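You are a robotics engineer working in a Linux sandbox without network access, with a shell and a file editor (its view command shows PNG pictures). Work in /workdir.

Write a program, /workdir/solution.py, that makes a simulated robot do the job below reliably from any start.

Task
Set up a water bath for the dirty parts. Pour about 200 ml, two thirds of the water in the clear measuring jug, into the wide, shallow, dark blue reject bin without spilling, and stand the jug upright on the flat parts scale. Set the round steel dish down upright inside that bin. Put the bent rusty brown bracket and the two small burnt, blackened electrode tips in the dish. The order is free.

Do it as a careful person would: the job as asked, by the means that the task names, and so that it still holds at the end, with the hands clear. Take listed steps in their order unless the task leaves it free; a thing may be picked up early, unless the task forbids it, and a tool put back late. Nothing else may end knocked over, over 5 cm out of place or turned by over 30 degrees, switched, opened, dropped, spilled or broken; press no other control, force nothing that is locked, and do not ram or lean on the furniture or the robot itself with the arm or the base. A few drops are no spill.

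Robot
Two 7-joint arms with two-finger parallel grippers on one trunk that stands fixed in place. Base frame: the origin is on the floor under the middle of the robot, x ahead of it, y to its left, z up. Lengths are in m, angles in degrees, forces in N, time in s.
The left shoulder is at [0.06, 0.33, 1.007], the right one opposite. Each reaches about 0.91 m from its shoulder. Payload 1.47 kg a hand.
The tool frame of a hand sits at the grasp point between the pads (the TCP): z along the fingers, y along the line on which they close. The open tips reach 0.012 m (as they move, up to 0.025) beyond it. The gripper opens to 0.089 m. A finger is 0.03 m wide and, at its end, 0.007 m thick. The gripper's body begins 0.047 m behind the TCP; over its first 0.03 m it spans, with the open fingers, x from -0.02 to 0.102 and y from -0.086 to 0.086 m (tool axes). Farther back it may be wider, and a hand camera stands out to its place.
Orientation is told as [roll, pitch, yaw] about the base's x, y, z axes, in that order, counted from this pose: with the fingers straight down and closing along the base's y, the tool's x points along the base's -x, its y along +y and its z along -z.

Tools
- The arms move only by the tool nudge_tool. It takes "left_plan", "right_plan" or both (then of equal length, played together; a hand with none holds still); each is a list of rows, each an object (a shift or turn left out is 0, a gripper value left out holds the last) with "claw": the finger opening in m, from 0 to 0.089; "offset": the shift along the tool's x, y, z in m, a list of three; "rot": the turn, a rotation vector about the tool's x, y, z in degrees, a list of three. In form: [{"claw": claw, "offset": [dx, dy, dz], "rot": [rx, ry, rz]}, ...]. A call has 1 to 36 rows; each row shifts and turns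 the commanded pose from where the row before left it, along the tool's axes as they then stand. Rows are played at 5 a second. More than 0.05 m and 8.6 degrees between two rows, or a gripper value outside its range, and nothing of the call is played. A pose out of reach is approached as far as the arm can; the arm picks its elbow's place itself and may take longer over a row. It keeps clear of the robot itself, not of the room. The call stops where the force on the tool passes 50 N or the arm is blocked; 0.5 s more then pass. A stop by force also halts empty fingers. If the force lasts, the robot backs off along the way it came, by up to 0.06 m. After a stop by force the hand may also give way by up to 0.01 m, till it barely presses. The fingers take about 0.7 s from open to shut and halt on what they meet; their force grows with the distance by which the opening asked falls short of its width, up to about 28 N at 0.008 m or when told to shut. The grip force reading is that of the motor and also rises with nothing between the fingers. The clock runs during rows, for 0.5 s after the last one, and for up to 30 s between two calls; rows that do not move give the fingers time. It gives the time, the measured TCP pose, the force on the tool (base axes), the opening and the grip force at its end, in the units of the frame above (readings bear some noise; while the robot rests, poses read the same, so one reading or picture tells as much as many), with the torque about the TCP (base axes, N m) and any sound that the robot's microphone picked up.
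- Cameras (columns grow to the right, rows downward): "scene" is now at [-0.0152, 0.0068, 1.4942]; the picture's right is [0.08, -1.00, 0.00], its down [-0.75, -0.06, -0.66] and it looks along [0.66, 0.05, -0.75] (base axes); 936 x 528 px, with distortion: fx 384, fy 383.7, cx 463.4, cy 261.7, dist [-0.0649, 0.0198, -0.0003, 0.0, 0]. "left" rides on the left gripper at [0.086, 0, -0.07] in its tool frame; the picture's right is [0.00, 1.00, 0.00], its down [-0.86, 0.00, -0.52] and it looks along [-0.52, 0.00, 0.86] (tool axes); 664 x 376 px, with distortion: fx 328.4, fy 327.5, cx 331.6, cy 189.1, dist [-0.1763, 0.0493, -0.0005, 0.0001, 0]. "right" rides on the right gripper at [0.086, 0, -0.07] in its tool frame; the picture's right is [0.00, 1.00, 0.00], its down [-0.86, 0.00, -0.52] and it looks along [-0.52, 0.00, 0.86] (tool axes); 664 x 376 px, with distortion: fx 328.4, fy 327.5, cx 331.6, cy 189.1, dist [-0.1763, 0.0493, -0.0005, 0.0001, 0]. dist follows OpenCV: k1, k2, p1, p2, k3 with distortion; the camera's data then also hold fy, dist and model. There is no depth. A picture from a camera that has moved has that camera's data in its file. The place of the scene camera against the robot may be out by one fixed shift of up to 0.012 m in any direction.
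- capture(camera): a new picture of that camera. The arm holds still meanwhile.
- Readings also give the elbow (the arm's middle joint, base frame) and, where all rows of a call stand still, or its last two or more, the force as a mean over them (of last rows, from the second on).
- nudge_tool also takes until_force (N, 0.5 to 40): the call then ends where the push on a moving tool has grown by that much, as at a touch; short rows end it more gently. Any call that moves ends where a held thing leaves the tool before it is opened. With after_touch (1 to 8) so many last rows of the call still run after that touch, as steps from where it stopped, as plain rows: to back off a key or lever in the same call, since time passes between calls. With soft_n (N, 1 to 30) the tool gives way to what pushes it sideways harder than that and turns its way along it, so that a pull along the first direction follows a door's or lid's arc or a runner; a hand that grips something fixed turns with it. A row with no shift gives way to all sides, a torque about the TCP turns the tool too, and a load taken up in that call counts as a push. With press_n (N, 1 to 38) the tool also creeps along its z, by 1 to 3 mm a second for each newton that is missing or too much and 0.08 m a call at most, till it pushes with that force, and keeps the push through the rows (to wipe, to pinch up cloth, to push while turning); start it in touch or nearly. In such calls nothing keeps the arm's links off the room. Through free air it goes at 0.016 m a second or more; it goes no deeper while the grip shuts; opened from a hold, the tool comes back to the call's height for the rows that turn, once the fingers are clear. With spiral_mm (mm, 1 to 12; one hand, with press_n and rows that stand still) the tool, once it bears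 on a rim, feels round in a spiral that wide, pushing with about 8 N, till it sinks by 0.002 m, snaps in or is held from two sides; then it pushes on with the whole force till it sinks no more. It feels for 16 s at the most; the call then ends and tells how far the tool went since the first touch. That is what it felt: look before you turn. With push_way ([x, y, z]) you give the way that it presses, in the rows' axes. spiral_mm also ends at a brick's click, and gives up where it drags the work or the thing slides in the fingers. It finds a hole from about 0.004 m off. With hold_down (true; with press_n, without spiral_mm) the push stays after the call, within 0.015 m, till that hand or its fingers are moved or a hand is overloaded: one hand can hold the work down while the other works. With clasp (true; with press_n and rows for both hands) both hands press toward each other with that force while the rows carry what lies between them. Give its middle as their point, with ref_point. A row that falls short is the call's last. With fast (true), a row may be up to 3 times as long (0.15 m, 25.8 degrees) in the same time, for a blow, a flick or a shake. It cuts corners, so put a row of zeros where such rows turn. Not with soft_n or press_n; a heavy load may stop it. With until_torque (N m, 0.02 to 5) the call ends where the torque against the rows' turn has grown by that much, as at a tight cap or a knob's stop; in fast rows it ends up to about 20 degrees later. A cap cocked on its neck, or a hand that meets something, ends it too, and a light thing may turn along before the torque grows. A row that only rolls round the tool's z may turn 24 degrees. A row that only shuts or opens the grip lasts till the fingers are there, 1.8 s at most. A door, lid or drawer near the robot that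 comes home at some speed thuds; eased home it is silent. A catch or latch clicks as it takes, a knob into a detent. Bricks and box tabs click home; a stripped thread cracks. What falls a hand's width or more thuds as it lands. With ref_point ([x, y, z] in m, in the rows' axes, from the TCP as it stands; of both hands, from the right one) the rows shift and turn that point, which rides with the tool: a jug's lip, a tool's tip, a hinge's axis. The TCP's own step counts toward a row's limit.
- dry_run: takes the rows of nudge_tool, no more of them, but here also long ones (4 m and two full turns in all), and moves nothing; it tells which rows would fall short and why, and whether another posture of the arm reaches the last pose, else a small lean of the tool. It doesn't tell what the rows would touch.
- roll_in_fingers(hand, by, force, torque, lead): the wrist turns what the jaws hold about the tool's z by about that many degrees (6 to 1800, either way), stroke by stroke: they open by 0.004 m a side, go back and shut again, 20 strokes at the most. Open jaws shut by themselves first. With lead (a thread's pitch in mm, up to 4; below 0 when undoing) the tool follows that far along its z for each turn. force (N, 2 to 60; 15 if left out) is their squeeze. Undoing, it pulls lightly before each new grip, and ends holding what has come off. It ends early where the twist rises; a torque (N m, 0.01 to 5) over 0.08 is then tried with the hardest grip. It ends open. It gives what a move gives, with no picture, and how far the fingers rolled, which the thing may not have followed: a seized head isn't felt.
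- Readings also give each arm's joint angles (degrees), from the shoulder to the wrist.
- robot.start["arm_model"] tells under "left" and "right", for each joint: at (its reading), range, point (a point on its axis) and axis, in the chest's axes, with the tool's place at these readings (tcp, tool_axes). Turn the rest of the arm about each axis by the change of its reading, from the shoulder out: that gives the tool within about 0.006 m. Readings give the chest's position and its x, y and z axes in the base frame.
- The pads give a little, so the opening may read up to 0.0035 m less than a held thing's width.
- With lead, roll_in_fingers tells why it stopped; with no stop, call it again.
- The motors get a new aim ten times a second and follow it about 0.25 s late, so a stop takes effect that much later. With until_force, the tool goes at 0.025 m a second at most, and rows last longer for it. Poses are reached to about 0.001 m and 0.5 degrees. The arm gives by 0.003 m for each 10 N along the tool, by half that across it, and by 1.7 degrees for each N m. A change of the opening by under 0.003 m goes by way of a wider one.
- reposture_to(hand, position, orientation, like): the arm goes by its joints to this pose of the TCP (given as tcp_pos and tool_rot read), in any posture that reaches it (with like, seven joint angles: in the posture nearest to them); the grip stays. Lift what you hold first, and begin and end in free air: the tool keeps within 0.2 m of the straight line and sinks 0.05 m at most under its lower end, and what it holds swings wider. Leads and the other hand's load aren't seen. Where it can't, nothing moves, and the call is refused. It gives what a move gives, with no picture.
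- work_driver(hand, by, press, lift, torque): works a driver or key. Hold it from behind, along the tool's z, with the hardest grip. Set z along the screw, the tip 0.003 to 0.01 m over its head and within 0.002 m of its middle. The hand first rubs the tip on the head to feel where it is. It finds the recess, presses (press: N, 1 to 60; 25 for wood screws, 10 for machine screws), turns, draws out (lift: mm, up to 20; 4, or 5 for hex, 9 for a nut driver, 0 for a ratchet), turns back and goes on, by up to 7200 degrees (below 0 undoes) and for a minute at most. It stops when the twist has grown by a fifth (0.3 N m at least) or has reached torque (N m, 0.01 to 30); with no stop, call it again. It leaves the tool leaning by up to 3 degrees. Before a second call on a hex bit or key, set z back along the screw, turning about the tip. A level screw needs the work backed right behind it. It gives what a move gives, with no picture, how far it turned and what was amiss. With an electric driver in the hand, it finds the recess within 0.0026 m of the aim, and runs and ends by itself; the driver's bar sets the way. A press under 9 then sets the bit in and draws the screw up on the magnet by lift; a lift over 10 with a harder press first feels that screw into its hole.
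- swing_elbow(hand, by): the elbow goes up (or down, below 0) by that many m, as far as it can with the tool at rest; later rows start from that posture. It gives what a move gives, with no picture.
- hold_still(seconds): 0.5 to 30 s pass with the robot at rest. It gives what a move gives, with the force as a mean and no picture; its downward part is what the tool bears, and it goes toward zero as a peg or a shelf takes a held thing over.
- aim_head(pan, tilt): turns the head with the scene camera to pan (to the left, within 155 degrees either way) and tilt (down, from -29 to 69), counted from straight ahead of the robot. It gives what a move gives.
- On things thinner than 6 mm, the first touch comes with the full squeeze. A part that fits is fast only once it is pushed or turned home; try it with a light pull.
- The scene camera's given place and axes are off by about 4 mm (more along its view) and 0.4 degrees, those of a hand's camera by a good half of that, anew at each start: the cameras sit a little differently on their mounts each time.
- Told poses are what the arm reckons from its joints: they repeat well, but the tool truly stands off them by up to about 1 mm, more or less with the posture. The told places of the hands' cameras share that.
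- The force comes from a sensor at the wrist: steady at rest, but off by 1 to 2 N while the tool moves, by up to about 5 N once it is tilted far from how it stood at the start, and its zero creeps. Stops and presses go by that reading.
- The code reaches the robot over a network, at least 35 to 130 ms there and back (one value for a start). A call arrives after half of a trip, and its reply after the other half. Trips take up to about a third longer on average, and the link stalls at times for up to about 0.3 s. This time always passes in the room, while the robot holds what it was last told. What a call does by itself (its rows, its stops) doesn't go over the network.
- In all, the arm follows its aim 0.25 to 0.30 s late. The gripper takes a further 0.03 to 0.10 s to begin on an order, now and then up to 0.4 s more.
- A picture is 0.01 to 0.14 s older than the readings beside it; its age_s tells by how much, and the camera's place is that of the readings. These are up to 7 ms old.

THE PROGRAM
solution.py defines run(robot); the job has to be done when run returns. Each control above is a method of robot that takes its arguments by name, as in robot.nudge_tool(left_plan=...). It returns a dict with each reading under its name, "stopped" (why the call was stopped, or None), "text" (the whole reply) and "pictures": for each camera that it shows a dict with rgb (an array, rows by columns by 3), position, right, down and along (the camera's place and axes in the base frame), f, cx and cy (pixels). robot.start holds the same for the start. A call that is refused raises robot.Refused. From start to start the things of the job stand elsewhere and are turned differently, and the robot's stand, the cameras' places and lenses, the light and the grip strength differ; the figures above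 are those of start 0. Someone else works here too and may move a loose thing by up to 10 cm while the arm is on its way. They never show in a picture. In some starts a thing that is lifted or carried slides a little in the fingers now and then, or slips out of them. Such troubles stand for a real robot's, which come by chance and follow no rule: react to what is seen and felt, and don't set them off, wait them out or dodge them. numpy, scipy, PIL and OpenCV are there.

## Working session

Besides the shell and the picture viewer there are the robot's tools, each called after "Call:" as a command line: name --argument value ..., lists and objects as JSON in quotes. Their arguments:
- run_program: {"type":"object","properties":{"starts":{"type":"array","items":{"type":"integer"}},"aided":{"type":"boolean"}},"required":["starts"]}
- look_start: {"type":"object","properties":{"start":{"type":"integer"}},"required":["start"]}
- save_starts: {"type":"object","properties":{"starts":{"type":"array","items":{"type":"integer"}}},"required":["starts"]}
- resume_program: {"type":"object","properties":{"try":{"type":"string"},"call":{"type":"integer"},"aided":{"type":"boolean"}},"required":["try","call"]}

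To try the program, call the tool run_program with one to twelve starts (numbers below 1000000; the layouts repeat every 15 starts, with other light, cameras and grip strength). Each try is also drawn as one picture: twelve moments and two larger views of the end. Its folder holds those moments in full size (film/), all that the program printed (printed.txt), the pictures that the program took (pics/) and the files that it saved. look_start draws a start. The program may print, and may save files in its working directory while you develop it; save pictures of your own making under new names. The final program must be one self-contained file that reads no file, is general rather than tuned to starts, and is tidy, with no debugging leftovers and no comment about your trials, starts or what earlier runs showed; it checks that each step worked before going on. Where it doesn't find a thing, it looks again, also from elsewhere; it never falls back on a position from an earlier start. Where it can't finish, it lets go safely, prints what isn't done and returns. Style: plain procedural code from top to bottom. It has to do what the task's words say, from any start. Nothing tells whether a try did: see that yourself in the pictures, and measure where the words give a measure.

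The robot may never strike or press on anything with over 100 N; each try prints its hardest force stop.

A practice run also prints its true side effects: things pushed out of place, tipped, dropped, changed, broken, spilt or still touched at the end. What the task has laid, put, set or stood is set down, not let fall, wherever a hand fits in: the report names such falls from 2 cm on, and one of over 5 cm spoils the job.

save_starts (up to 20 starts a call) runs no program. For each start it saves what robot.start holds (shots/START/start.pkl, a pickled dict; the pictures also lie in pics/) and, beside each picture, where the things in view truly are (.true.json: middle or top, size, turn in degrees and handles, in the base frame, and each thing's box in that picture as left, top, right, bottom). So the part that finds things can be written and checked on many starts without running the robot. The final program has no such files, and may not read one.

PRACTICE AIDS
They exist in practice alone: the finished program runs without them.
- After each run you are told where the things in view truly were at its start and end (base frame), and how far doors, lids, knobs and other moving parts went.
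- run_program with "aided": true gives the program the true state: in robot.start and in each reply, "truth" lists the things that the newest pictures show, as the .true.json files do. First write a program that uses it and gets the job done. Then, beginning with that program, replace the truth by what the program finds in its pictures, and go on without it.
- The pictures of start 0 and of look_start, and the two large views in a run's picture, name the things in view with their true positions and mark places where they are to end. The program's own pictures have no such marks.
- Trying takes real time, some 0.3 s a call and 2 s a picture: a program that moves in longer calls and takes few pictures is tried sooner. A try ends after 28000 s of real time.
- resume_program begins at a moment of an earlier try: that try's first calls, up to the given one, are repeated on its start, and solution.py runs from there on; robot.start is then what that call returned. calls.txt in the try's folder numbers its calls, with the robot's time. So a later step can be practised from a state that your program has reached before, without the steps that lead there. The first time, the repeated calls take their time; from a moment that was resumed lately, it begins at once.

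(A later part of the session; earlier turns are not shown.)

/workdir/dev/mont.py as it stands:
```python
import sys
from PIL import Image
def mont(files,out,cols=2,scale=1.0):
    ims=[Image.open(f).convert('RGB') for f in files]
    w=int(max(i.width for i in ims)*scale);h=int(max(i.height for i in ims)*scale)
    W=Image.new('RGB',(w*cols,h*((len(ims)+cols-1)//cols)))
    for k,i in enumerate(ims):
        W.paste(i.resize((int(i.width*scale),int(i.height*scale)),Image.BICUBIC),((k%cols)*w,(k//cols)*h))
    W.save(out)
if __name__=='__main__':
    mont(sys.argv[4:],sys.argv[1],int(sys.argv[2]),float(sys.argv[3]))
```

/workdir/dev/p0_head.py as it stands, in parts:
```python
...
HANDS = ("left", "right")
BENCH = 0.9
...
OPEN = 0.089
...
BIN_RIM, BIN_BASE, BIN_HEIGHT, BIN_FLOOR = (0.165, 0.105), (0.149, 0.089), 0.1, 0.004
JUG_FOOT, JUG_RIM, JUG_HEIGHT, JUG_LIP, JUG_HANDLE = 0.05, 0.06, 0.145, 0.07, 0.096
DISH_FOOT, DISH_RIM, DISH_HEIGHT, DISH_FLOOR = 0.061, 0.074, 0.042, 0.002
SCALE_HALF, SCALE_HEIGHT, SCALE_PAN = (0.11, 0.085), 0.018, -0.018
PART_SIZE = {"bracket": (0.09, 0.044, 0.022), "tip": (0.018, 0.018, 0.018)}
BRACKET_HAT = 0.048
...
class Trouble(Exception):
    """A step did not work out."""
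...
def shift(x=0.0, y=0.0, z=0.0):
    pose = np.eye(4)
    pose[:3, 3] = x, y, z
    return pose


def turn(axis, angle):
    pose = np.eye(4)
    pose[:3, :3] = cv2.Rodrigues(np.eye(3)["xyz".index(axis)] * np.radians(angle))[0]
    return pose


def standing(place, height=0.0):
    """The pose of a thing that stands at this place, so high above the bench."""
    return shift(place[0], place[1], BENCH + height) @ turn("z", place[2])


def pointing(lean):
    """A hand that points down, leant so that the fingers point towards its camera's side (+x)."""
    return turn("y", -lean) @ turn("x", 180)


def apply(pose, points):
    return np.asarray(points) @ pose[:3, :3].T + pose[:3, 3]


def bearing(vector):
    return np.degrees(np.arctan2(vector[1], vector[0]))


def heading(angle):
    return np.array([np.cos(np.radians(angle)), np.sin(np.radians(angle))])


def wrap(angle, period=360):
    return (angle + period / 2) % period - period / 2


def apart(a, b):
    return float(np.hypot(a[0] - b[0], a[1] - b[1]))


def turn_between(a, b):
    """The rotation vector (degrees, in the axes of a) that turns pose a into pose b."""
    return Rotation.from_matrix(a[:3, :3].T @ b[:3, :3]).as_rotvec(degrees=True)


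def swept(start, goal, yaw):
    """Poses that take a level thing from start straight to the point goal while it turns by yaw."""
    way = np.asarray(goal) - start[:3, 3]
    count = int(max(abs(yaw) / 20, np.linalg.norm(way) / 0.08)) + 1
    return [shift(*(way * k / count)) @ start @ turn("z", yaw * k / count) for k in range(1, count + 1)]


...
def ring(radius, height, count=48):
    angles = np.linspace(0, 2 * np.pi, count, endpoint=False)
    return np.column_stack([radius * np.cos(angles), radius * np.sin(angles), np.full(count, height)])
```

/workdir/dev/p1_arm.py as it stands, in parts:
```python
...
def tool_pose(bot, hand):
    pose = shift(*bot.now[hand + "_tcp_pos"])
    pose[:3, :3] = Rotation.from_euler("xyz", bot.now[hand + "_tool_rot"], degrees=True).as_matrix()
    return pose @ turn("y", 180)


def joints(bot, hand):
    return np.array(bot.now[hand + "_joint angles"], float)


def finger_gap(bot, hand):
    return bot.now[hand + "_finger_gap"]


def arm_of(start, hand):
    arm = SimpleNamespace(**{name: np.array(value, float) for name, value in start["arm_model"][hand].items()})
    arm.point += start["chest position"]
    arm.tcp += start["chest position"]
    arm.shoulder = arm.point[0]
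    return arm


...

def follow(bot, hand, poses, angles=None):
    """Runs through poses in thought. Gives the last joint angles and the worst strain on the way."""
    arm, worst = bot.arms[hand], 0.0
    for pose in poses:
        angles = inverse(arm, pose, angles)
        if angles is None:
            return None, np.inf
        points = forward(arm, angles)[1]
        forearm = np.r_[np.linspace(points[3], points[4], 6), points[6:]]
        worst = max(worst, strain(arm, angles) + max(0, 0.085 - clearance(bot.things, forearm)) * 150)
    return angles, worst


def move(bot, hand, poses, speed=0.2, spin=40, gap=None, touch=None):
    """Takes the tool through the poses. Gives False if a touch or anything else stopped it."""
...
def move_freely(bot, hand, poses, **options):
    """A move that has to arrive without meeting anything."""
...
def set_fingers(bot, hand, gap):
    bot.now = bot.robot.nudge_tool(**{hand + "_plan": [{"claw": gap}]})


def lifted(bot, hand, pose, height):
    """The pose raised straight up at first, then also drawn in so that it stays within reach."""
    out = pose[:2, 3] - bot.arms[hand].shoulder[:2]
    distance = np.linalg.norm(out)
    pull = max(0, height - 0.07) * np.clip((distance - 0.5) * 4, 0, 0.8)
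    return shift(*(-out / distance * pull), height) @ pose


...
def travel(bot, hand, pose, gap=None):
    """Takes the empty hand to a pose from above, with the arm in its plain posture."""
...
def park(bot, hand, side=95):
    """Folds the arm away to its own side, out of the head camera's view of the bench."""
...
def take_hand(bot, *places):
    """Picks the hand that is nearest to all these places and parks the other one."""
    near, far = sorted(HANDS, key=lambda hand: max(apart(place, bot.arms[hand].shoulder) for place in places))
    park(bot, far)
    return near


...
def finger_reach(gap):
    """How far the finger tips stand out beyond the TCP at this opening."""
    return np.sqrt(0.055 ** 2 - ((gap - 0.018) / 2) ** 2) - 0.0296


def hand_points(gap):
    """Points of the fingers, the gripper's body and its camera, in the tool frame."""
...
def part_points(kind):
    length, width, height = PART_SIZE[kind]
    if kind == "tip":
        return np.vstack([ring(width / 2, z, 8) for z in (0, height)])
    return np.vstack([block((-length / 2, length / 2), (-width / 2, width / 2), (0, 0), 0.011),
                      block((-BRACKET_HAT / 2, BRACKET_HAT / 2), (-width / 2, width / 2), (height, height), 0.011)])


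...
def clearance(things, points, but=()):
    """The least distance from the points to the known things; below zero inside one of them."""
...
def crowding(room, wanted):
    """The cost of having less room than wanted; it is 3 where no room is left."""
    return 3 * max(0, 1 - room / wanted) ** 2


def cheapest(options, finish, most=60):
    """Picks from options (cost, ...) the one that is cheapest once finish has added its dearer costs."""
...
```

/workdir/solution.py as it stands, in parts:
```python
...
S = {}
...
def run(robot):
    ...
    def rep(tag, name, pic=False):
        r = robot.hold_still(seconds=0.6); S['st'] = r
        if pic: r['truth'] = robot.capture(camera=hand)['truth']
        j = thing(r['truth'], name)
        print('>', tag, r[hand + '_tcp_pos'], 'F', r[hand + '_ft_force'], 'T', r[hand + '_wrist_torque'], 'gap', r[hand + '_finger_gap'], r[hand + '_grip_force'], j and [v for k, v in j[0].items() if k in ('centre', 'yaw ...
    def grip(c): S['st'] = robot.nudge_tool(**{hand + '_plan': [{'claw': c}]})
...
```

```bash
cd /workdir/dev && python3 - <<'EOF'
s=open('p1_arm.py').read()
s=s.replace('''def follow(bot, hand''','''def stretch(arm, pose):
    """A quick measure of how far the arm has to stretch for a pose; it is 4 at its full length."""
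    to_shoulder = arm.shoulder - apply(pose, [0, 0, -0.247])
    along = to_shoulder @ pose[:3, 2]
    across = np.sqrt(to_shoulder @ to_shoulder - along ** 2)
    return (max(0, np.hypot(along, across - 0.076) - 0.6) / 0.024) ** 2


def follow(bot, hand''')
open('p1_arm.py','w').write(s)
EOF
cat > p2_stub.py <<'EOF'

# ---------------------------------------------------------------- stub perception
import json
NAMES = {"bin": "blue reject bin", "jug": "measuring jug", "dish": "steel parts dish", "bracket": "bent rusty bracket",
         "tip": "burnt electrode tip", "scale": "parts scale pan"}
LOG = []
def true_places(truth, kind):
    out = []
    for t in truth:
        if t["name"] == NAMES[kind]:
            c, yaw = np.array(t.get("centre", t.get("top"))), t["yaw"]
            if kind == "jug": c[:2] -= 0.016 * heading(yaw)
            if kind == "bin": yaw += 90
            if kind == "scale": yaw -= 90; c[:2] += 0.018 * heading(yaw)
            out.append((np.r_[c[:2], yaw], t.get("foot_top_z", [0.9])[0] - 0.9, t.get("tilt", 0)))
    return out

def look(bot, camera, tag=""):
    r = bot.robot.capture(camera=camera)
    LOG.append(dict(camera=camera, tag=tag, truth=r.get("truth"), now={k: v for k, v in bot.now.items() if k.startswith(HANDS) or k == "clock"}))
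    json.dump(LOG, open("log.json", "w"))
    return r

def survey(bot):
    views = []
    for pan in (-20, 20, 55):
        bot.now = bot.robot.aim_head(pan=pan, tilt=42)
        views.append(look(bot, "scene", "survey"))
    for v in views:
        for kind in NAMES:
            for place, h, _ in true_places(v["truth"], kind):
                if not any(t.kind == kind and apart(t.place, place) < 0.02 for t in bot.things.values()):
                    name = kind if kind != "tip" else ("first tip" if "first tip" not in bot.things else "second tip")
                    bot.things[name] = SimpleNamespace(kind=kind, place=place, height=0.0)
    print(sorted(bot.things))

def refind(bot, name, views, radius=0.12):
    thing = bot.things[name]
    others = [t.place for n, t in bot.things.items() if n != name and t.kind == thing.kind]
    c = [p for v in views[-1:] for p in true_places(v["truth"], thing.kind) if all(apart(p[0], o) > 0.01 for o in others)]
    c = [p for p in c if apart(p[0], thing.place) < radius]
    if not c:
        print("not seen", name); return False
    p = min(c, key=lambda p: apart(p[0], thing.place))
    if apart(p[0], thing.place) > 0.008: print("MOVED", name, thing.place, p[0])
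    thing.place = p[0]
    return True

def clutter(bot, points):
    return 0.0

def report(bot, hand, name, tag):
    t = bot.now.get("truth", [])
    T = tool_pose(bot, hand)
    kind = "tip" if "tip" in name else name
    c = [x for x in t if x["name"] == NAMES[kind]]
    s = ""
    if c:
        x = min(c, key=lambda x: np.linalg.norm(np.array(x["centre"]) - T[:3, 3]))
        s = f"at {x['centre']} yaw {x['yaw']} tilt {x['tilt']} inhand {np.round(apply(np.linalg.inv(T), x['centre']), 3)}"
    print(f"  {bot.now['clock']:.0f}s {name} {tag}: F {bot.now[hand + '_ft_force']} T {bot.now[hand + '_wrist_torque']} gap {finger_gap(bot, hand)} {s} q {np.round(joints(bot, hand)).astype(int).tolist()}")

EOF
cat > p3_job.py <<'EOF'

# ---------------------------------------------------------------- looking closely

def view_from(bot, hand, place, height, distance, slant=10, side=0):
    """Takes a picture of a point from this far, slanting from the upright and to one side if it can."""
    arm = bot.arms[hand]
    outward = bearing(np.asarray(place[:2]) - arm.shoulder[:2])
    options = []
    for tilt, share in product(range(slant - 20, slant + 31, 5), (1, 0.5, 0)):
        camera = standing((*place[:2], outward + side * share), height) @ pointing(tilt) @ shift(z=-distance)
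        pose = camera @ turn("y", 31) @ shift(-0.086, 0, 0.07)
        room = clearance(bot.things, apply(pose, hand_points(OPEN)))
        options.append((abs(tilt - slant) / 20 + (1 - share) * abs(side) / 30 + stretch(arm, pose)
                        + crowding(room, 0.04), pose))
    _, pose = cheapest(options, lambda pose: (follow(bot, hand, [pose])[1], pose))
    if pose is None:
        raise Trouble(f"the {hand} camera cannot get a view there")
    travel(bot, hand, pose, OPEN)
    return look(bot, hand, "view")


# ---------------------------------------------------------------- the water

def rim_grip(radius, height, slope, around, side, lean):
    """The tool's pose, in a vessel's frame, for pinching its wall."""
    return turn("z", around) @ shift(radius, 0, height) @ turn("y", slope) @ turn("z", 90 * side) @ pointing(lean)


def tipped(x, y, yaw, tilt):
    """The jug's pose with its lip over (x, y), tipped so far, and all of it just above the bin's rim."""
    sag = JUG_HEIGHT * np.cos(np.radians(tilt)) - (JUG_LIP - JUG_FOOT) * np.sin(np.radians(tilt))
    return standing((x, y, yaw), BIN_HEIGHT + 0.018 + max(0, sag)) @ turn("y", -tilt) @ shift(JUG_LIP, 0, -JUG_HEIGHT)


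def lip_state(pose):
    return np.r_[apply(pose, [-JUG_LIP, 0, JUG_HEIGHT])[:2], bearing(pose[:3, 0]), 0]


def jug_path(start, goal, grip, fine=1):
    """Tool poses that take the jug from one (x, y, yaw, tilt) of its lip to another."""
    count = int(fine * np.max(np.abs(goal - start) / (0.1, 0.1, 25, 15))) + 1
    return [tipped(*state) @ grip for state in np.linspace(start, goal, count + 1)[1:]]


def plan_pour(bot, hand, start, grip, angles):
    """Picks the lip's place over the bin and the way the jug faces. Gives the cost and (lip, angles)."""
    bin_pose, fingers = standing(bot.things["bin"].place), hand_points(0.01)
    options = []
    for yaw, along in product(start[2] + np.arange(-220, 221, 20), (-0.07, -0.035, 0, 0.035, 0.07)):
        lip = np.r_[apply(bin_pose, [along, 0, 0])[:2] + 0.012 * heading(yaw), yaw, READY_TILT]
        reach = max(stretch(bot.arms[hand], tipped(*lip[:3], tilt) @ grip) for tilt in (READY_TILT, FULL_TILT))
        options.append((abs(yaw - start[2]) / 300 + 60 * along ** 2 + reach, lip))

    def finish(lip):
        pouring = jug_path(lip, np.r_[lip[:3], FULL_TILT], grip)
        room = clearance(bot.things, apply(pouring[-1], fingers), but=["jug"])
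        if room < 0.012:
            return np.inf, None
        ready, carrying = follow(bot, hand, jug_path(start, lip, grip), angles)
        return max(carrying, follow(bot, hand, pouring, ready)[1] if ready is not None else 0), (lip, ready)

    return cheapest(options, finish, 25)


def plan_stand(bot, hand, lip, grip, angles):
    """Picks the way the jug faces on the scale. Gives the cost and the tool's poses to just above it."""
    middle = apply(standing(bot.things["scale"].place), [SCALE_PAN, 0, 0])
    options = []
    for yaw in lip[2] + np.arange(-220, 221, 20):
        down = standing((*middle[:2], yaw), SCALE_HEIGHT) @ grip
        above = lifted(bot, hand, down, BIN_HEIGHT)
        goal = np.r_[lip_state(above @ np.linalg.inv(grip))[:2], yaw, 0]
        reach = max(stretch(bot.arms[hand], pose) for pose in (above, down))
        options.append((abs(yaw - lip[2]) / 300 + reach, goal, lifted(bot, hand, down, 0.05)))

    def finish(goal, hover):
        path = jug_path(lip, goal, grip) + [hover]
        return follow(bot, hand, path, angles)[1], jug_path(lip, goal, grip, 3) + [hover]

    return cheapest(options, finish, 10)


def plan_jug_grip(bot, hand):
    """Picks a pinch on the jug's rim from which the arm can both pour and reach the scale."""
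    jug, fingers = standing(bot.things["jug"].place), hand_points(RIM_OPENING)
    options = []
    for around, side, lean in product((-90, -70, -50, 50, 70, 90), (-1, 1), (-15, 0, 15, 30)):
        grip = rim_grip(JUG_RIM - 0.003, JUG_HEIGHT - (0.026 if lean < 20 else 0.02), 4, around, side, lean)
        room = clearance(bot.things, apply(jug @ grip, fingers), but=["jug"])
        reach = stretch(bot.arms[hand], lifted(bot, hand, jug @ grip, 0.06))
        options.append((reach + crowding(room, 0.02) + abs(lean) / 100 + 0.5 * (side * around > 0), grip))

    def finish(grip):
        poses = [lifted(bot, hand, jug @ grip, height) for height in (0.13, 0.06, 0, 0.06, BIN_HEIGHT + 0.018)]
        angles, lifting = follow(bot, hand, poses)
        if angles is None:
            return np.inf, None
        pouring, plan = plan_pour(bot, hand, lip_state(poses[-1] @ np.linalg.inv(grip)), grip, angles)
        if plan is None:
            return np.inf, None
        return lifting + pouring + plan_stand(bot, hand, plan[0], grip, plan[1])[0], grip

    return cheapest(options, finish, 24)


RIM_OPENING = 0.036
READY_TILT, FULL_TILT = 40, 78


def weigh(bot, hand):
    bot.robot.hold_still(seconds=1)
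    bot.now = bot.robot.hold_still(seconds=2)
    return -bot.now[hand + "_ft_force"][2]


def pour_water(bot):
    things = bot.things
    hand = take_hand(bot, *(things[name].place for name in ("jug", "bin", "scale")))
    refind(bot, "scale", [view_from(bot, hand, things["scale"].place, 0.02, 0.33)])
    refind(bot, "bin", [view_from(bot, hand, things["bin"].place, 0.08, 0.33)])
    refind(bot, "jug", [view_from(bot, hand, things["jug"].place, 0.07, 0.28, 30, side) for side in (35, -35)])
    cost, grip = plan_jug_grip(bot, hand)
    print("jug grip", hand, round(cost, 2), np.round(grip[:3, 3], 3), np.round(grip[:3, 2], 2), np.round(grip[:3, 0], 2))
    for _ in range(3):
        before = things["jug"].place
        travel(bot, hand, lifted(bot, hand, standing(before) @ grip, 0.07), RIM_OPENING)
        refind(bot, "jug", [look(bot, hand, "jug hover")])
        if apart(before, things["jug"].place) < 0.012:
            break
        cost, grip = plan_jug_grip(bot, hand)
    pose = standing(things["jug"].place) @ grip
    move_freely(bot, hand, [shift(z=0.065) @ pose])
    print("down", move(bot, hand, [pose], speed=0.025, touch=4))
    look(bot, hand, "jug at")
    set_fingers(bot, hand, 0.0)
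    report(bot, hand, "jug", "shut")
    look(bot, hand, "jug shut")
    jug = things.pop("jug")
    move_freely(bot, hand, [shift(z=0.015) @ pose], speed=0.03)
    high = lifted(bot, hand, pose, BIN_HEIGHT + 0.018)
    move_freely(bot, hand, [lifted(bot, hand, pose, 0.07), high], speed=0.08)
    look(bot, hand, "jug high")
    report(bot, hand, "jug", "high")
    refind(bot, "bin", [look(bot, "scene", "bin check")])
    start = lip_state(high @ np.linalg.inv(grip))
    cost, (lip, _) = plan_pour(bot, hand, start, grip, joints(bot, hand))
    print("pour", round(cost, 2), np.round(start, 2), np.round(lip, 2))
    move_freely(bot, hand, jug_path(start, lip, grip, 3), speed=0.12, spin=30)
    look(bot, hand, "jug ready")
    full = weigh(bot, hand)
    report(bot, hand, "jug", "ready")
    for tilt in (64, 68, 72):
        steep = np.r_[lip[:3], 55]
        move_freely(bot, hand, jug_path(lip, steep, grip, 3), spin=15)
        move_freely(bot, hand, jug_path(steep, np.r_[lip[:3], tilt], grip, 3), spin=4)
        bot.now = bot.robot.hold_still(seconds=4)
        look(bot, hand, "jug pouring")
        report(bot, hand, "jug", "tilt %d" % tilt)
        move_freely(bot, hand, jug_path(np.r_[lip[:3], tilt], lip, grip, 3), spin=15)
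        print("poured", tilt, round((full - weigh(bot, hand)) / 0.00981))
    report(bot, hand, "jug", "back")
    cost, path = plan_stand(bot, hand, lip, grip, joints(bot, hand))
    print("stand", round(cost, 2))
    move_freely(bot, hand, path, speed=0.12, spin=30)
    look(bot, hand, "jug over scale")
    look(bot, "scene", "jug over scale")
    report(bot, hand, "jug", "over scale")
    print("touched", not move(bot, hand, [shift(z=-0.06) @ path[-1]], speed=0.02, touch=3))
    report(bot, hand, "jug", "down")
    jug.place, jug.height = np.r_[(tool_pose(bot, hand) @ np.linalg.inv(grip))[:2, 3], bearing((tool_pose(bot, hand) @ np.linalg.inv(grip))[:3, 0])], SCALE_HEIGHT
    set_fingers(bot, hand, RIM_OPENING)
    move_freely(bot, hand, [shift(z=0.07) @ tool_pose(bot, hand)], speed=0.06)
    things["jug"] = jug
    view_from(bot, hand, jug.place, 0.07, 0.3, 10)
    report(bot, hand, "jug", "end")


# ---------------------------------------------------------------- the parts

def plan_part_grip(bot, hand, name):
    """Picks how to take a part. Gives the cost and (pose, opening, width, lean)."""
    part, arm = bot.things[name], bot.arms[hand]
    outward = bearing(part.place[:2] - arm.shoulder[:2])
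    if part.kind == "tip":
        ways = [(outward + yaw, PART_SIZE["tip"][0], 0.003, 0) for yaw in range(-120, 121, 15)]
    else:
        ways = [(part.place[2] + yaw, PART_SIZE["bracket"][1], 0.003, 0) for yaw in (0, 180)]
        ways += [(part.place[2] + yaw, BRACKET_HAT, 0.009, 0.6) for yaw in (-90, 90)]
    options = []
    for (yaw, width, floor, dislike), lean, spare in product(ways, (0, 10, 20, 30, 40, 45, 50, 55), (0.028, 0.014)):
        sin, cos, tip = np.sin(np.radians(lean)), np.cos(np.radians(lean)), finger_reach(width)
        ahead = (tip - 0.008) * sin - 0.01 * sin * cos
        pose = standing((*part.place[:2], yaw)) @ shift(-ahead, 0, floor + tip * cos + 0.015 * sin) @ pointing(lean)
        points = apply(pose, hand_points(width + spare))
        cost = (dislike + (lean / 45) ** 2 + (wrap(yaw - outward) / 150) ** 2 + 0.5 * (spare < 0.02)
                + stretch(arm, lifted(bot, hand, pose, 0.04))
                + crowding(clearance(bot.things, points, but=[name]), 0.012) + clutter(bot, points))
        options.append((cost, pose, width + spare, width, lean))

    def finish(pose, *rest):
        return follow(bot, hand, [lifted(bot, hand, pose, height) for height in (0.22, 0.06, 0)])[1], (pose, *rest)

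    return cheapest(options, finish)


def carry_path(bot, hand, goal, points, yaw, but=()):
    """Tool poses that lift what is held, take it across as low as is safe and end above the goal."""
    start = tool_pose(bot, hand)
    for height in (0.065, 0.095, 0.125, 0.15):
        first, last = lifted(bot, hand, start, height), lifted(bot, hand, goal, height)
        lean = turn_between(turn("z", yaw) @ first, last)
        count = int(max(abs(yaw) / 20, np.linalg.norm(last[:3, 3] - first[:3, 3]) / 0.04)) + 1
        path = [lifted(bot, hand, start, 0.05)]
        for share in np.linspace(0, 1, count + 1):
            pose = turn("z", yaw * share) @ first
            pose[:3, :3] = pose[:3, :3] @ cv2.Rodrigues(np.radians(lean) * share)[0]
            pose[:3, 3] = first[:3, 3] + share * (last[:3, 3] - first[:3, 3])
            path.append(pose)
        if min(clearance(bot.things, apply(pose, points), but) for pose in path[1:]) > 0.017:
            break
    return path + [lifted(bot, hand, goal, 0.06)]


def plan_lay(bot, hand, kind, held, width, lean):
    """Picks a free spot in the dish. Gives the cost and (the tool's pose there, the path to above it)."""
    dish, arm, now = bot.things["dish"], bot.arms[hand], tool_pose(bot, hand)
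    load = apply(held, part_points(kind))
    points = np.vstack([load, hand_points(width + 0.008)])
    middle, facing = load.mean(0), bearing(now[:3, 0])
    spots = [(0, 0, 0)] if kind == "bracket" else np.vstack([ring(0.04, 0, 24), ring(0.02, 0, 6)])
    options = []
    for spot, yaw, less in product(spots, range(-180, 181, 15), (0, 10, 20)):
        if less > lean:
            continue
        pose = turn("z", facing + yaw) @ pointing(lean - less)
        x, y, _ = spot - apply(pose, middle)
        pose = shift(dish.place[0] + x, dish.place[1] + y,
                     BENCH + dish.height + DISH_FLOOR - apply(pose, points)[:, 2].min()) @ pose
        room = clearance(bot.things, apply(pose, points))
        options.append((crowding(room, 0.01) + (less / 20) ** 2 + abs(yaw) / 400 + stretch(arm, pose), pose, yaw))

    def finish(pose, yaw):
        path = carry_path(bot, hand, pose, points, yaw)
        return follow(bot, hand, path + [pose], joints(bot, hand))[1], (pose, path)

    return cheapest(options, finish)


def lay_part(bot, name):
    things = bot.things
    part = things[name]
    hand = take_hand(bot, part.place, things["dish"].place)
    refind(bot, name, [view_from(bot, hand, part.place, 0.01, 0.3, 5)])
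    for _ in range(3):
        before = part.place
        cost, (pose, opening, width, lean) = plan_part_grip(bot, hand, name)
        print(name, "grip", round(cost, 2), "facing", round(bearing(pose[:3, 0])), lean, opening)
        travel(bot, hand, lifted(bot, hand, pose, 0.06), opening)
        refind(bot, name, [look(bot, hand, "part hover")])
        if apart(before, part.place) < 0.012:
            break
    pose = shift(*(part.place - before)[:2]) @ pose
    move_freely(bot, hand, [shift(z=0.04) @ pose])
    print("down", move(bot, hand, [pose], speed=0.025, touch=4))
    set_fingers(bot, hand, 0.0)
    look(bot, hand, "part shut")
    report(bot, hand, name, "shut")
    held = np.linalg.inv(tool_pose(bot, hand)) @ standing(part.place)
    del things[name]
    cost, (goal, path) = plan_lay(bot, hand, part.kind, held, width, lean)
    print(name, "lay", round(cost, 2), "facing", round(bearing(goal[:3, 0])), np.round(goal[:3, 2], 2))
    move_freely(bot, hand, path, speed=0.15)
    before = things["dish"].place
    refind(bot, "dish", [look(bot, hand, "part over dish")])
    report(bot, hand, name, "over dish")
    goal = shift(*(things["dish"].place - before)[:2]) @ goal
    move_freely(bot, hand, [shift(z=0.05) @ goal])
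    print("touched", not move(bot, hand, [shift(z=-0.003) @ goal], speed=0.025, touch=3), np.round(tool_pose(bot, hand)[:3, 3] - goal[:3, 3], 4))
    report(bot, hand, name, "down")
    there = tool_pose(bot, hand) @ held
    set_fingers(bot, hand, width + 0.008)
    move_freely(bot, hand, [shift(z=0.06) @ tool_pose(bot, hand)], speed=0.06)
    part.place, part.height = np.r_[there[:2, 3], bearing(there[:3, 0])], DISH_FLOOR
    things[name] = part
    refind(bot, name, [look(bot, hand, "part laid")])
    report(bot, hand, name, "laid")


# ---------------------------------------------------------------- the dish

DISH_OPENING = 0.03


def plan_dish_down(bot, hand, start, grip, angles):
    """Picks the dish's place in the bin. Gives the cost and (the tool's pose there, the path to above it)."""
    bin_pose, fingers, arm = standing(bot.things["bin"].place), hand_points(DISH_OPENING), bot.arms[hand]
    facing = bearing(start[:3, 0])
    first = lifted(bot, hand, start @ grip, BIN_HEIGHT + 0.025)
    options = []
    for along, yaw in product((-0.05, -0.025, 0, 0.025, 0.05), range(-200, 201, 10)):
        pose = standing((*apply(bin_pose, [along, 0, 0])[:2], facing + yaw), BIN_FLOOR) @ grip
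        room = clearance({"bin": bot.things["bin"]}, apply(pose, fingers))
        options.append((crowding(room, 0.02) + 100 * along ** 2 + abs(yaw) / 400
                        + stretch(arm, shift(z=BIN_HEIGHT + 0.02) @ pose), pose, yaw))

    def finish(pose, yaw):
        dish = first @ np.linalg.inv(grip)
        above = shift(z=BIN_HEIGHT + 0.02) @ pose @ np.linalg.inv(grip)
        path = [lifted(bot, hand, start @ grip, 0.06), first] + [step @ grip for step in swept(dish, above[:3, 3], yaw)]
        return follow(bot, hand, path + [pose], angles)[1], (pose, path)

    return cheapest(options, finish, 12)


def plan_dish_grip(bot, hand):
    """Picks a pinch on the dish's rim with which the hand also fits into the bin."""
    dish, fingers = standing(bot.things["dish"].place), hand_points(DISH_OPENING)
    options = []
    for around, side, lean in product(range(0, 360, 15), (-1, 1), (0, 15, 30)):
        grip = rim_grip(DISH_RIM - 0.003, DISH_HEIGHT - (0.004 if lean < 20 else 0), 20, around, side, lean)
        points = apply(dish @ grip, fingers)
        options.append((crowding(clearance(bot.things, points, but=["dish"]), 0.012) + lean / 60 + clutter(bot, points)
                        + stretch(bot.arms[hand], lifted(bot, hand, dish @ grip, BIN_HEIGHT + 0.025)), grip))

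    def finish(grip):
        angles, taking = follow(bot, hand, [lifted(bot, hand, dish @ grip, height) for height in (0.22, 0.06, 0)])
        if angles is None:
            return np.inf, None
        return taking + plan_dish_down(bot, hand, dish, grip, angles)[0], grip

    return cheapest(options, finish, 40)


def place_dish(bot):
    things = bot.things
    dish = things["dish"]
    hand = take_hand(bot, dish.place, things["bin"].place)
    refind(bot, "bin", [view_from(bot, hand, things["bin"].place, 0.08, 0.33)])
    refind(bot, "dish", [view_from(bot, hand, dish.place, 0.03, 0.28, 5)])
    for _ in range(3):
        before = dish.place
        cost, grip = plan_dish_grip(bot, hand)
        print("dish grip", round(cost, 2), np.round((standing(before) @ grip)[:3, 2], 2), np.round((standing(before) @ grip)[:3, 0], 2))
        travel(bot, hand, lifted(bot, hand, standing(before) @ grip, 0.06), DISH_OPENING)
        refind(bot, "dish", [look(bot, hand, "dish hover")])
        dish.place[2] = before[2]
        if apart(before, dish.place) < 0.012:
            break
    pose = standing(dish.place) @ grip
    move_freely(bot, hand, [pose @ shift(z=-0.04)])
    print("down", move(bot, hand, [pose], speed=0.025, touch=4))
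    set_fingers(bot, hand, 0.0)
    look(bot, hand, "dish shut")
    report(bot, hand, "dish", "shut")
    for name in [name for name, thing in things.items() if thing.kind in ("dish", "tip", "bracket")]:
        del things[name]
    cost, (goal, path) = plan_dish_down(bot, hand, standing(dish.place), grip, joints(bot, hand))
    print("dish down", round(cost, 2), "room", clearance(things, apply(goal, hand_points(DISH_OPENING))))
    move_freely(bot, hand, [shift(z=0.015) @ pose], speed=0.03)
    report(bot, hand, "dish", "lifted")
    move_freely(bot, hand, path, speed=0.12, spin=30)
    before = things["bin"].place
    look(bot, "scene", "dish over bin")
    refind(bot, "bin", [look(bot, hand, "dish over bin")])
    report(bot, hand, "dish", "over bin")
    print("touched", not move(bot, hand, [shift(z=-0.006) @ goal], speed=0.025, touch=3), np.round(tool_pose(bot, hand)[:3, 3] - goal[:3, 3], 4))
    report(bot, hand, "dish", "down")
    set_fingers(bot, hand, 0.022)
    back = tool_pose(bot, hand) @ shift(z=-0.032)
    move_freely(bot, hand, [back, shift(z=0.07) @ back], speed=0.06)
    view_from(bot, hand, (goal @ np.linalg.inv(grip))[:3, 3], 0.03, 0.3, 5)
    report(bot, hand, "dish", "end")


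def run(robot):
    bot = SimpleNamespace(robot=robot, now=robot.start, things={}, views=[],
                          arms={hand: arm_of(robot.start, hand) for hand in HANDS})
    for hand in HANDS:
        park(bot, hand)
    survey(bot)
    middle = bot.things["bin"].place
    bot.now = robot.aim_head(pan=bearing(middle) - 10, tilt=42)
    import traceback
    for step, args in [(pour_water, ()), (lay_part, ("bracket",)), (lay_part, ("first tip",)), (lay_part, ("second tip",)), (place_dish, ())]:
        try:
            step(bot, *args)
        except Exception:
            print(traceback.format_exc()[-600:])
    for hand in HANDS:
        park(bot, hand)
    look(bot, "scene", "end")
EOF
cat p0_head.py p1_arm.py p2_stub.py p3_job.py > ../solution.py
cat > offline.py <<'EOF'
import sys, pickle, json, time, numpy as np
sys.path.insert(0,'/workdir')
import solution as S
from types import SimpleNamespace as NS
def true_things(s):
    truth=[]
    for c in ['scene','left','right']:
        for t in json.load(open(f'/workdir/shots/{s}/pics/000_{c}.true.json'))['things']:
            if not any(u['name']==t['name'] and u.get('centre')==t.get('centre') for u in truth): truth.append(t)
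    return truth
for s in range(15):
    st=pickle.load(open(f'/workdir/shots/{s}/start.pkl','rb'))
    bot=NS(now=st,things={},views=[],arms={h:S.arm_of(st,h) for h in S.HANDS})
    for kind in S.NAMES:
        for k,(p,h,_) in enumerate(S.true_places(true_things(s),kind)):
            if kind=='scale' and s==1: p=np.r_[p[:2],45]
            bot.things[kind+(str(k) if kind=='tip' else '')]=NS(kind=kind,place=p,height=0.)
    t=time.time()
    hand='left' if s==1 else 'right'
    c,g=S.plan_jug_grip(bot,hand)
    out=f'{s} jug {c:.2f} '+(f'around {S.bearing(g[:3,3]):.0f} z {np.round(g[:3,2],2)}' if g is not None else '')+f' {time.time()-t:.1f}s |'
    for n in bot.things:
        if n[:3] in('tip','bra'):
            c,r=S.plan_part_grip(bot,'left',n)
            out+=f' {n} {c:.1f} '+(f'f{S.bearing(r[0][:3,0]):.0f} l{r[3]} o{r[1]:.3f}' if r else '')
    t=time.time();c,g=S.plan_dish_grip(bot,'left')
    print(out,f'| dish {c:.2f} {time.time()-t:.1f}s')
EOF
python3 offline.py
```

```text
0 jug 0.07 around 70 z [-0.02 -0.07 -1.  ] 0.1s | bracket 0.0 f8 l0 o0.072 tip0 0.2 f10 l20 o0.046 tip1 0.0 f15 l10 o0.046 | dish 1.60 1.2s
1 jug 0.54 around -50 z [ 0.34  0.37 -0.86] 1.1s | bracket 0.7 f80 l10 o0.076 tip0 0.0 f82 l0 o0.046 | dish 1.18 2.0s
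2 jug 0.43 around 50 z [ 0.15 -0.22 -0.96] 1.4s | bracket 1.5 f-43 l40 o0.076 tip0 0.1 f26 l10 o0.046 tip1 0.0 f30 l10 o0.046 | dish 1.43 1.8s
3 jug 0.22 around 90 z [-0.   -0.07 -1.  ] 0.8s | bracket 0.8 f6 l40 o0.072 tip0 0.1 f7 l10 o0.046 tip1 0.0 f27 l0 o0.046 | dish 1.54 1.2s
4 jug 1.08 around -50 z [ 0.34  0.37 -0.86] 0.8s | bracket 0.5 f27 l30 o0.072 tip0 0.0 f53 l0 o0.046 tip1 0.2 f38 l20 o0.046 | dish 1.20 1.6s
5 jug 0.23 around 50 z [-0.04 -0.05 -1.  ] 0.7s | bracket 1.3 f-26 l30 o0.076 tip0 0.0 f5 l0 o0.046 tip1 0.0 f40 l0 o0.046 | dish 1.36 1.8s
6 jug 0.42 around 70 z [ 0.22 -0.15 -0.96] 1.1s | bracket 4.7 f4 l40 o0.072 tip0 0.0 f38 l0 o0.046 | dish 1.23 1.7s
7 jug 0.40 around -50 z [-0.04  0.05 -1.  ] 0.9s | bracket 1.2 f-22 l30 o0.076 tip0 0.0 f30 l0 o0.046 tip1 0.0 f20 l10 o0.046 | dish 1.24 1.9s
8 jug 0.09 around 70 z [-0.02 -0.07 -1.  ] 0.3s | bracket 0.0 f10 l0 o0.072 tip0 0.0 f16 l0 o0.046 tip1 0.1 f14 l10 o0.046 | dish 1.21 2.3s
9 jug 0.45 around 50 z [ 0.34 -0.37 -0.86] 2.0s | bracket 2.0 f-32 l55 o0.072 tip0 0.0 f26 l0 o0.046 tip1 0.0 f43 l0 o0.046 | dish 1.28 1.4s
10 jug 0.07 around 50 z [-0.04 -0.05 -1.  ] 0.5s | bracket 0.5 f-27 l20 o0.072 tip0 0.0 f15 l0 o0.046 tip1 0.0 f-1 l0 o0.046 | dish 1.40 2.3s
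11 jug 0.29 around -70 z [ 0.22  0.15 -0.96] 0.2s | bracket 0.8 f1 l20 o0.076 tip0 0.0 f24 l0 o0.046 tip1 0.4 f-1 l30 o0.046 | dish 1.60 1.4s
12 jug 0.42 around -70 z [ 0.22  0.15 -0.96] 1.4s | bracket 1.8 f-5 l30 o0.076 tip0 0.0 f36 l0 o0.046 tip1 0.0 f10 l0 o0.046 | dish 1.17 2.5s
13 jug 0.07 around 50 z [-0.04 -0.05 -1.  ] 0.3s | bracket 2.3 f-2 l40 o0.076 tip0 0.0 f30 l0 o0.046 tip1 0.0 f27 l0 o0.046 | dish 1.71 2.1s
14 jug 0.35 around 50 z [ 0.15 -0.22 -0.96] 1.1s | bracket 0.3 f50 l20 o0.072 tip0 0.0 f20 l10 o0.046 tip1 0.0 f32 l10 o0.046 | dish 1.42 1.6s
```

Call:
run_program --starts '[3]' --aided true

```text
start 3: the program ran to its end; ended at 244 s after 143 calls; force stops 0; side effects: none; picture: runs/008_start3/film.png
truly, at the start (base frame, m): measuring jug middle [0.561, -0.34, 0.972], turned -1.0 degrees; blue reject bin middle [0.641, -0.109, 0.95], turned -108.0 degrees; parts scale pan top [0.642, -0.561, 0.918], turned 90.0 degrees; steel parts dish middle [0.609, 0.22, 0.921], turned -106.0 degrees; reject bin top [0.641, -0.109, 0.904], turned -108.0 degrees; bent rusty bracket middle [0.829, 0.16, 0.911], turned -174.0 degrees; burnt electrode tip middle [0.749, 0.42, 0.909], turned 81.0 degrees; burnt electrode tip middle [0.55, 0.581, 0.909], turned 43.0 degrees
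truly, at the end (base frame, m): measuring jug middle [0.651, -0.55, 0.99], turned 37.0 degrees; blue reject bin middle [0.641, -0.109, 0.95], turned -108.0 degrees; parts scale pan top [0.642, -0.561, 0.918], turned 90.0 degrees; steel parts dish middle [0.664, -0.116, 0.925], turned -126.0 degrees; reject bin top [0.641, -0.109, 0.904], turned -108.0 degrees; bent rusty bracket middle [0.829, 0.16, 0.911], turned -174.0 degrees; burnt electrode tip middle [0.683, -0.122, 0.927], turned 61.0 degrees; burnt electrode tip middle [0.645, -0.109, 0.927], turned 23.0 degrees
truly, parts that move: parts scale tare button slides from 0 (shut) to 2 (open) mm: -0 at the start, -0 to -0 on the way, -0 at the end
-8, 40, 1, 69, 0, 62, 0]
first tip lay 0.0 facing 7 [ 0.17  0.02 -0.98]
  160s first tip over dish: F [0.7, 0.2, -0.6] T [-0.03, 0.08, 0.0] gap 0.0172 at [0.629, 0.22, 0.97] yaw 81.0 tilt 1 inhand [-0.002 -0.     0.021] q [8, 13, 5, 100, -6, 58, 22]
touched True [-0.0003 -0.0001  0.0118]
  164s first tip down: F [0.7, 0.1, 0.3] T [-0.04, 0.03, -0.01] gap 0.0172 at [0.628, 0.221, 0.923] yaw 81.0 tilt 0 inhand [-0.003 -0.     0.021] q [8, 15, 5, 105, -6, 51, 23]
  166s first tip laid: F [0.5, 0.4, -0.1] T [-0.05, 0.06, -0.01] gap 0.026 at [0.628, 0.221, 0.923] yaw 81.0 tilt 0 inhand [-0.013 -0.     0.08 ] q [8, 12, 5, 99, -5, 60, 22]
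second tip grip 0.0 facing 27 0 0.046
down True
  182s second tip shut: F [0.2, -0.1, 0.1] T [0.01, 0.02, 0.01] gap 0.0176 at [0.55, 0.582, 0.909] yaw 43.0 tilt 0 inhand [ 0.    -0.001  0.019] q [-26, 17, -1, 101, 0, 62, -1]
second tip lay 0.0 facing 27 [ 0. -0. -1.]
  188s second tip over dish: F [0.3, -0.2, -0.2] T [0.04, 0.03, 0.01] gap 0.0176 at [0.589, 0.22, 0.97] yaw 43.0 tilt 1 inhand [0.    0.    0.019] q [0, 13, 13, 98, -4, 70, 41]
touched True [ 0.0002 -0.0007  0.012 ]
  192s second tip down: F [0.6, -0.4, 0.4] T [0.05, 0.04, 0.01] gap 0.0176 at [0.589, 0.22, 0.923] yaw 43.0 tilt 0 inhand [-0.    -0.     0.019] q [0, 15, 13, 102, -4, 63, 41]
  195s second tip laid: F [0.2, 0.0, -0.1] T [0.02, 0.02, 0.0] gap 0.0256 at [0.589, 0.22, 0.923] yaw 43.0 tilt 0 inhand [-0.     0.     0.079] q [0, 13, 13, 95, -3, 72, 40]
dish grip 1.54 [ 0.33 -0.09 -0.94] [-0.28 -0.96 -0.  ]
down True
  216s dish shut: F [1.3, -0.1, 0.2] T [-0.03, -0.01, -0.01] gap 0.0032 at [0.609, 0.22, 0.921] yaw -106.0 tilt 0 inhand [ 0.    -0.061  0.04 ] q [13, -6, -2, 136, 3, 30, -98]
dish down 1.63 room 0.007945393378088972
  218s dish lifted: F [0.8, 0.5, -3.7] T [-0.01, 0.31, -0.05] gap 0.0032 at [0.608, 0.22, 0.934] yaw -106.0 tilt 1 inhand [ 0.    -0.06   0.041] q [13, -7, -3, 135, 3, 33, -98]
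  223s dish over bin: F [0.8, 0.1, -3.4] T [0.13, 0.27, -0.04] gap 0.0032 at [0.666, -0.116, 1.044] yaw -126.0 tilt 1 inhand [-0.    -0.06   0.042] q [28, 26, 11, 74, -6, 61, -86]
touched True [-0.0004  0.0003  0.0009]
  229s dish down: F [1.3, 0.0, -2.3] T [0.08, 0.1, -0.02] gap 0.0032 at [0.664, -0.116, 0.925] yaw -126.0 tilt 0 inhand [ 0.    -0.06   0.041] q [28, 29, 11, 90, -8, 42, -84]
  239s dish end: F [1.2, 0.9, -0.4] T [-0.13, 0.09, -0.12] gap 0.0888 at [0.664, -0.116, 0.925] yaw -126.0 tilt 0 inhand [-0.073 -0.001  0.191] q [33, 18, 4, 84, -2, 42, 1]
```

```bash
cd /workdir; head -36 runs/008_start3/printed.txt | cut -c1-200; cat > dev/tagpics.py <<'EOF'
import json,glob,sys,os
def tagged(run):
    log=json.load(open(run+'/log.json'))
    fs=sorted([f for f in glob.glob(run+'/pics/*.png') if not os.path.basename(f).startswith('000_')], key=lambda f:int(os.path.basename(f).split('_')[0]))
    assert len(fs)==len(log),(len(fs),len(log))
    return list(zip(fs,log))
if __name__=='__main__':
    for f,l in tagged(sys.argv[1]):
        if any(l['tag'].startswith(t) for t in sys.argv[2:]): print(f)
EOF
python3 dev/mont.py m.png 3 0.9 $(python3 dev/tagpics.py runs/008_start3 view jug | grep -v scene| head -15)
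```

```text
['bin', 'bracket', 'dish', 'first tip', 'jug', 'scale', 'second tip']
jug grip right 0.22 [0.    0.057 0.119] [-0.   -0.07 -1.  ] [ 1. -0. -0.]
down True
  49s jug shut: F [0.3, 0.1, 0.2] T [-0.06, 0.0, 0.03] gap 0.006 at [0.56, -0.338, 0.972] yaw -1.0 tilt 0 inhand [0.014 0.051 0.052] q [12, 2, -4, 106, -4, 72, 9]
  53s jug high: F [-0.4, 0.3, -4.1] T [0.21, -0.05, 0.01] gap 0.006 at [0.559, -0.337, 1.09] yaw -1.0 tilt 0 inhand [0.014 0.051 0.051] q [12, 4, -4, 84, -4, 92, 8]
pour 0.03 [ 0.48 -0.34 -1.    0.  ] [ 0.65 -0.11 -1.   40.  ]
  62s jug ready: F [-1.0, 0.3, -5.6] T [0.2, -0.02, -0.01] gap 0.006 at [0.765, -0.109, 1.115] yaw -2.0 tilt 40 inhand [0.014 0.051 0.05 ] q [26, 26, 3, 69, -29, 55, 42]
  72s jug tilt 64: F [-1.7, 1.5, -5.8] T [0.09, -0.19, -0.18] gap 0.006 at [0.755, -0.108, 1.108] yaw -2.0 tilt 64 inhand [0.014 0.051 0.05 ] q [36, 15, -9, 97, -73, 29, 87]
poured 64 102
  90s jug tilt 68: F [-2.1, 1.7, -5.4] T [0.06, -0.25, -0.21] gap 0.006 at [0.752, -0.107, 1.105] yaw -2.0 tilt 68 inhand [0.014 0.05  0.05 ] q [38, 15, -11, 99, -83, 28, 97]
poured 68 143
  110s jug tilt 72: F [-2.3, 2.0, -4.7] T [0.04, -0.24, -0.26] gap 0.006 at [0.748, -0.108, 1.102] yaw -3.0 tilt 72 inhand [0.015 0.051 0.05 ] q [40, 15, -13, 101, -94, 30, 108]
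poured 72 183
  118s jug back: F [-0.9, 0.7, -3.8] T [0.06, -0.09, -0.06] gap 0.006 at [0.764, -0.108, 1.115] yaw -2.0 tilt 40 inhand [0.014 0.05  0.05 ] q [27, 25, 2, 70, -29, 54, 42]
stand 0.18
  126s jug over scale: F [-0.3, 0.4, -2.0] T [0.05, 0.06, 0.0] gap 0.006 at [0.65, -0.549, 1.04] yaw 38.0 tilt 1 inhand [0.015 0.051 0.052] q [-15, 18, -4, 75, -1, 84, -57]
touched True
  130s jug down: F [-0.1, -0.1, -1.6] T [0.09, -0.01, 0.0] gap 0.006 at [0.652, -0.549, 0.991] yaw 38.0 tilt 1 inhand [0.015 0.051 0.051] q [-15, 17, -4, 85, -2, 75, -57]
  137s jug end: F [-1.1, 1.2, -0.4] T [-0.14, -0.15, -0.06] gap 0.0884 at [0.651, -0.55, 0.99] yaw 37.0 tilt 0 inhand [-0.053 -0.014  0.174] q [-22, -13, 0, 118, 0, 34, 0]
ine 254, in travel
    bot.now = bot.robot.reposture_to(hand=hand, position=top[:3, 3].tolist(), orientation=orientation.tolist(),
              ~~~~~~~~~~~~~~~~~~~~~~^^^^^^^^^^^^^^^^^^^^^^^^^^^^^^^^^^^^^^^^^^^^^^^^^^^^^^^^^^^^^^^^^^^^^^^^^^^
                                     like=angles.tolist())
                                     ^^^^^^^^^^^^^^^^^^^^^
           ~~~~~~~~~~~~^^
Refused: it found no way there; nothing moved

first tip grip 0.15 facing 7 10 0.046
down True
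  156s first tip shut: F [0.7, 0.2, -0.2] T [-0.02, 0.08, 0.0] gap 0.0172 at [0.749, 0.421, 0.909] yaw 81.0 tilt 0 inhand [-0.002 -0.     0.021] q [-8, 40, 1, 69, 0, 62, 0]
first tip lay 0.0 facing 7 [ 0.17  0.02 -0.98]
  160s first tip over dish: F [0.7, 0.2, -0.6] T [-0.03, 0.08, 0.0] gap 0.0172 at [0.629, 0.22, 0.97] yaw 81.0 tilt 1 inhand [-0.002 -0.     0.021] q [8, 13, 5, 100, -6, 58, 22]
```

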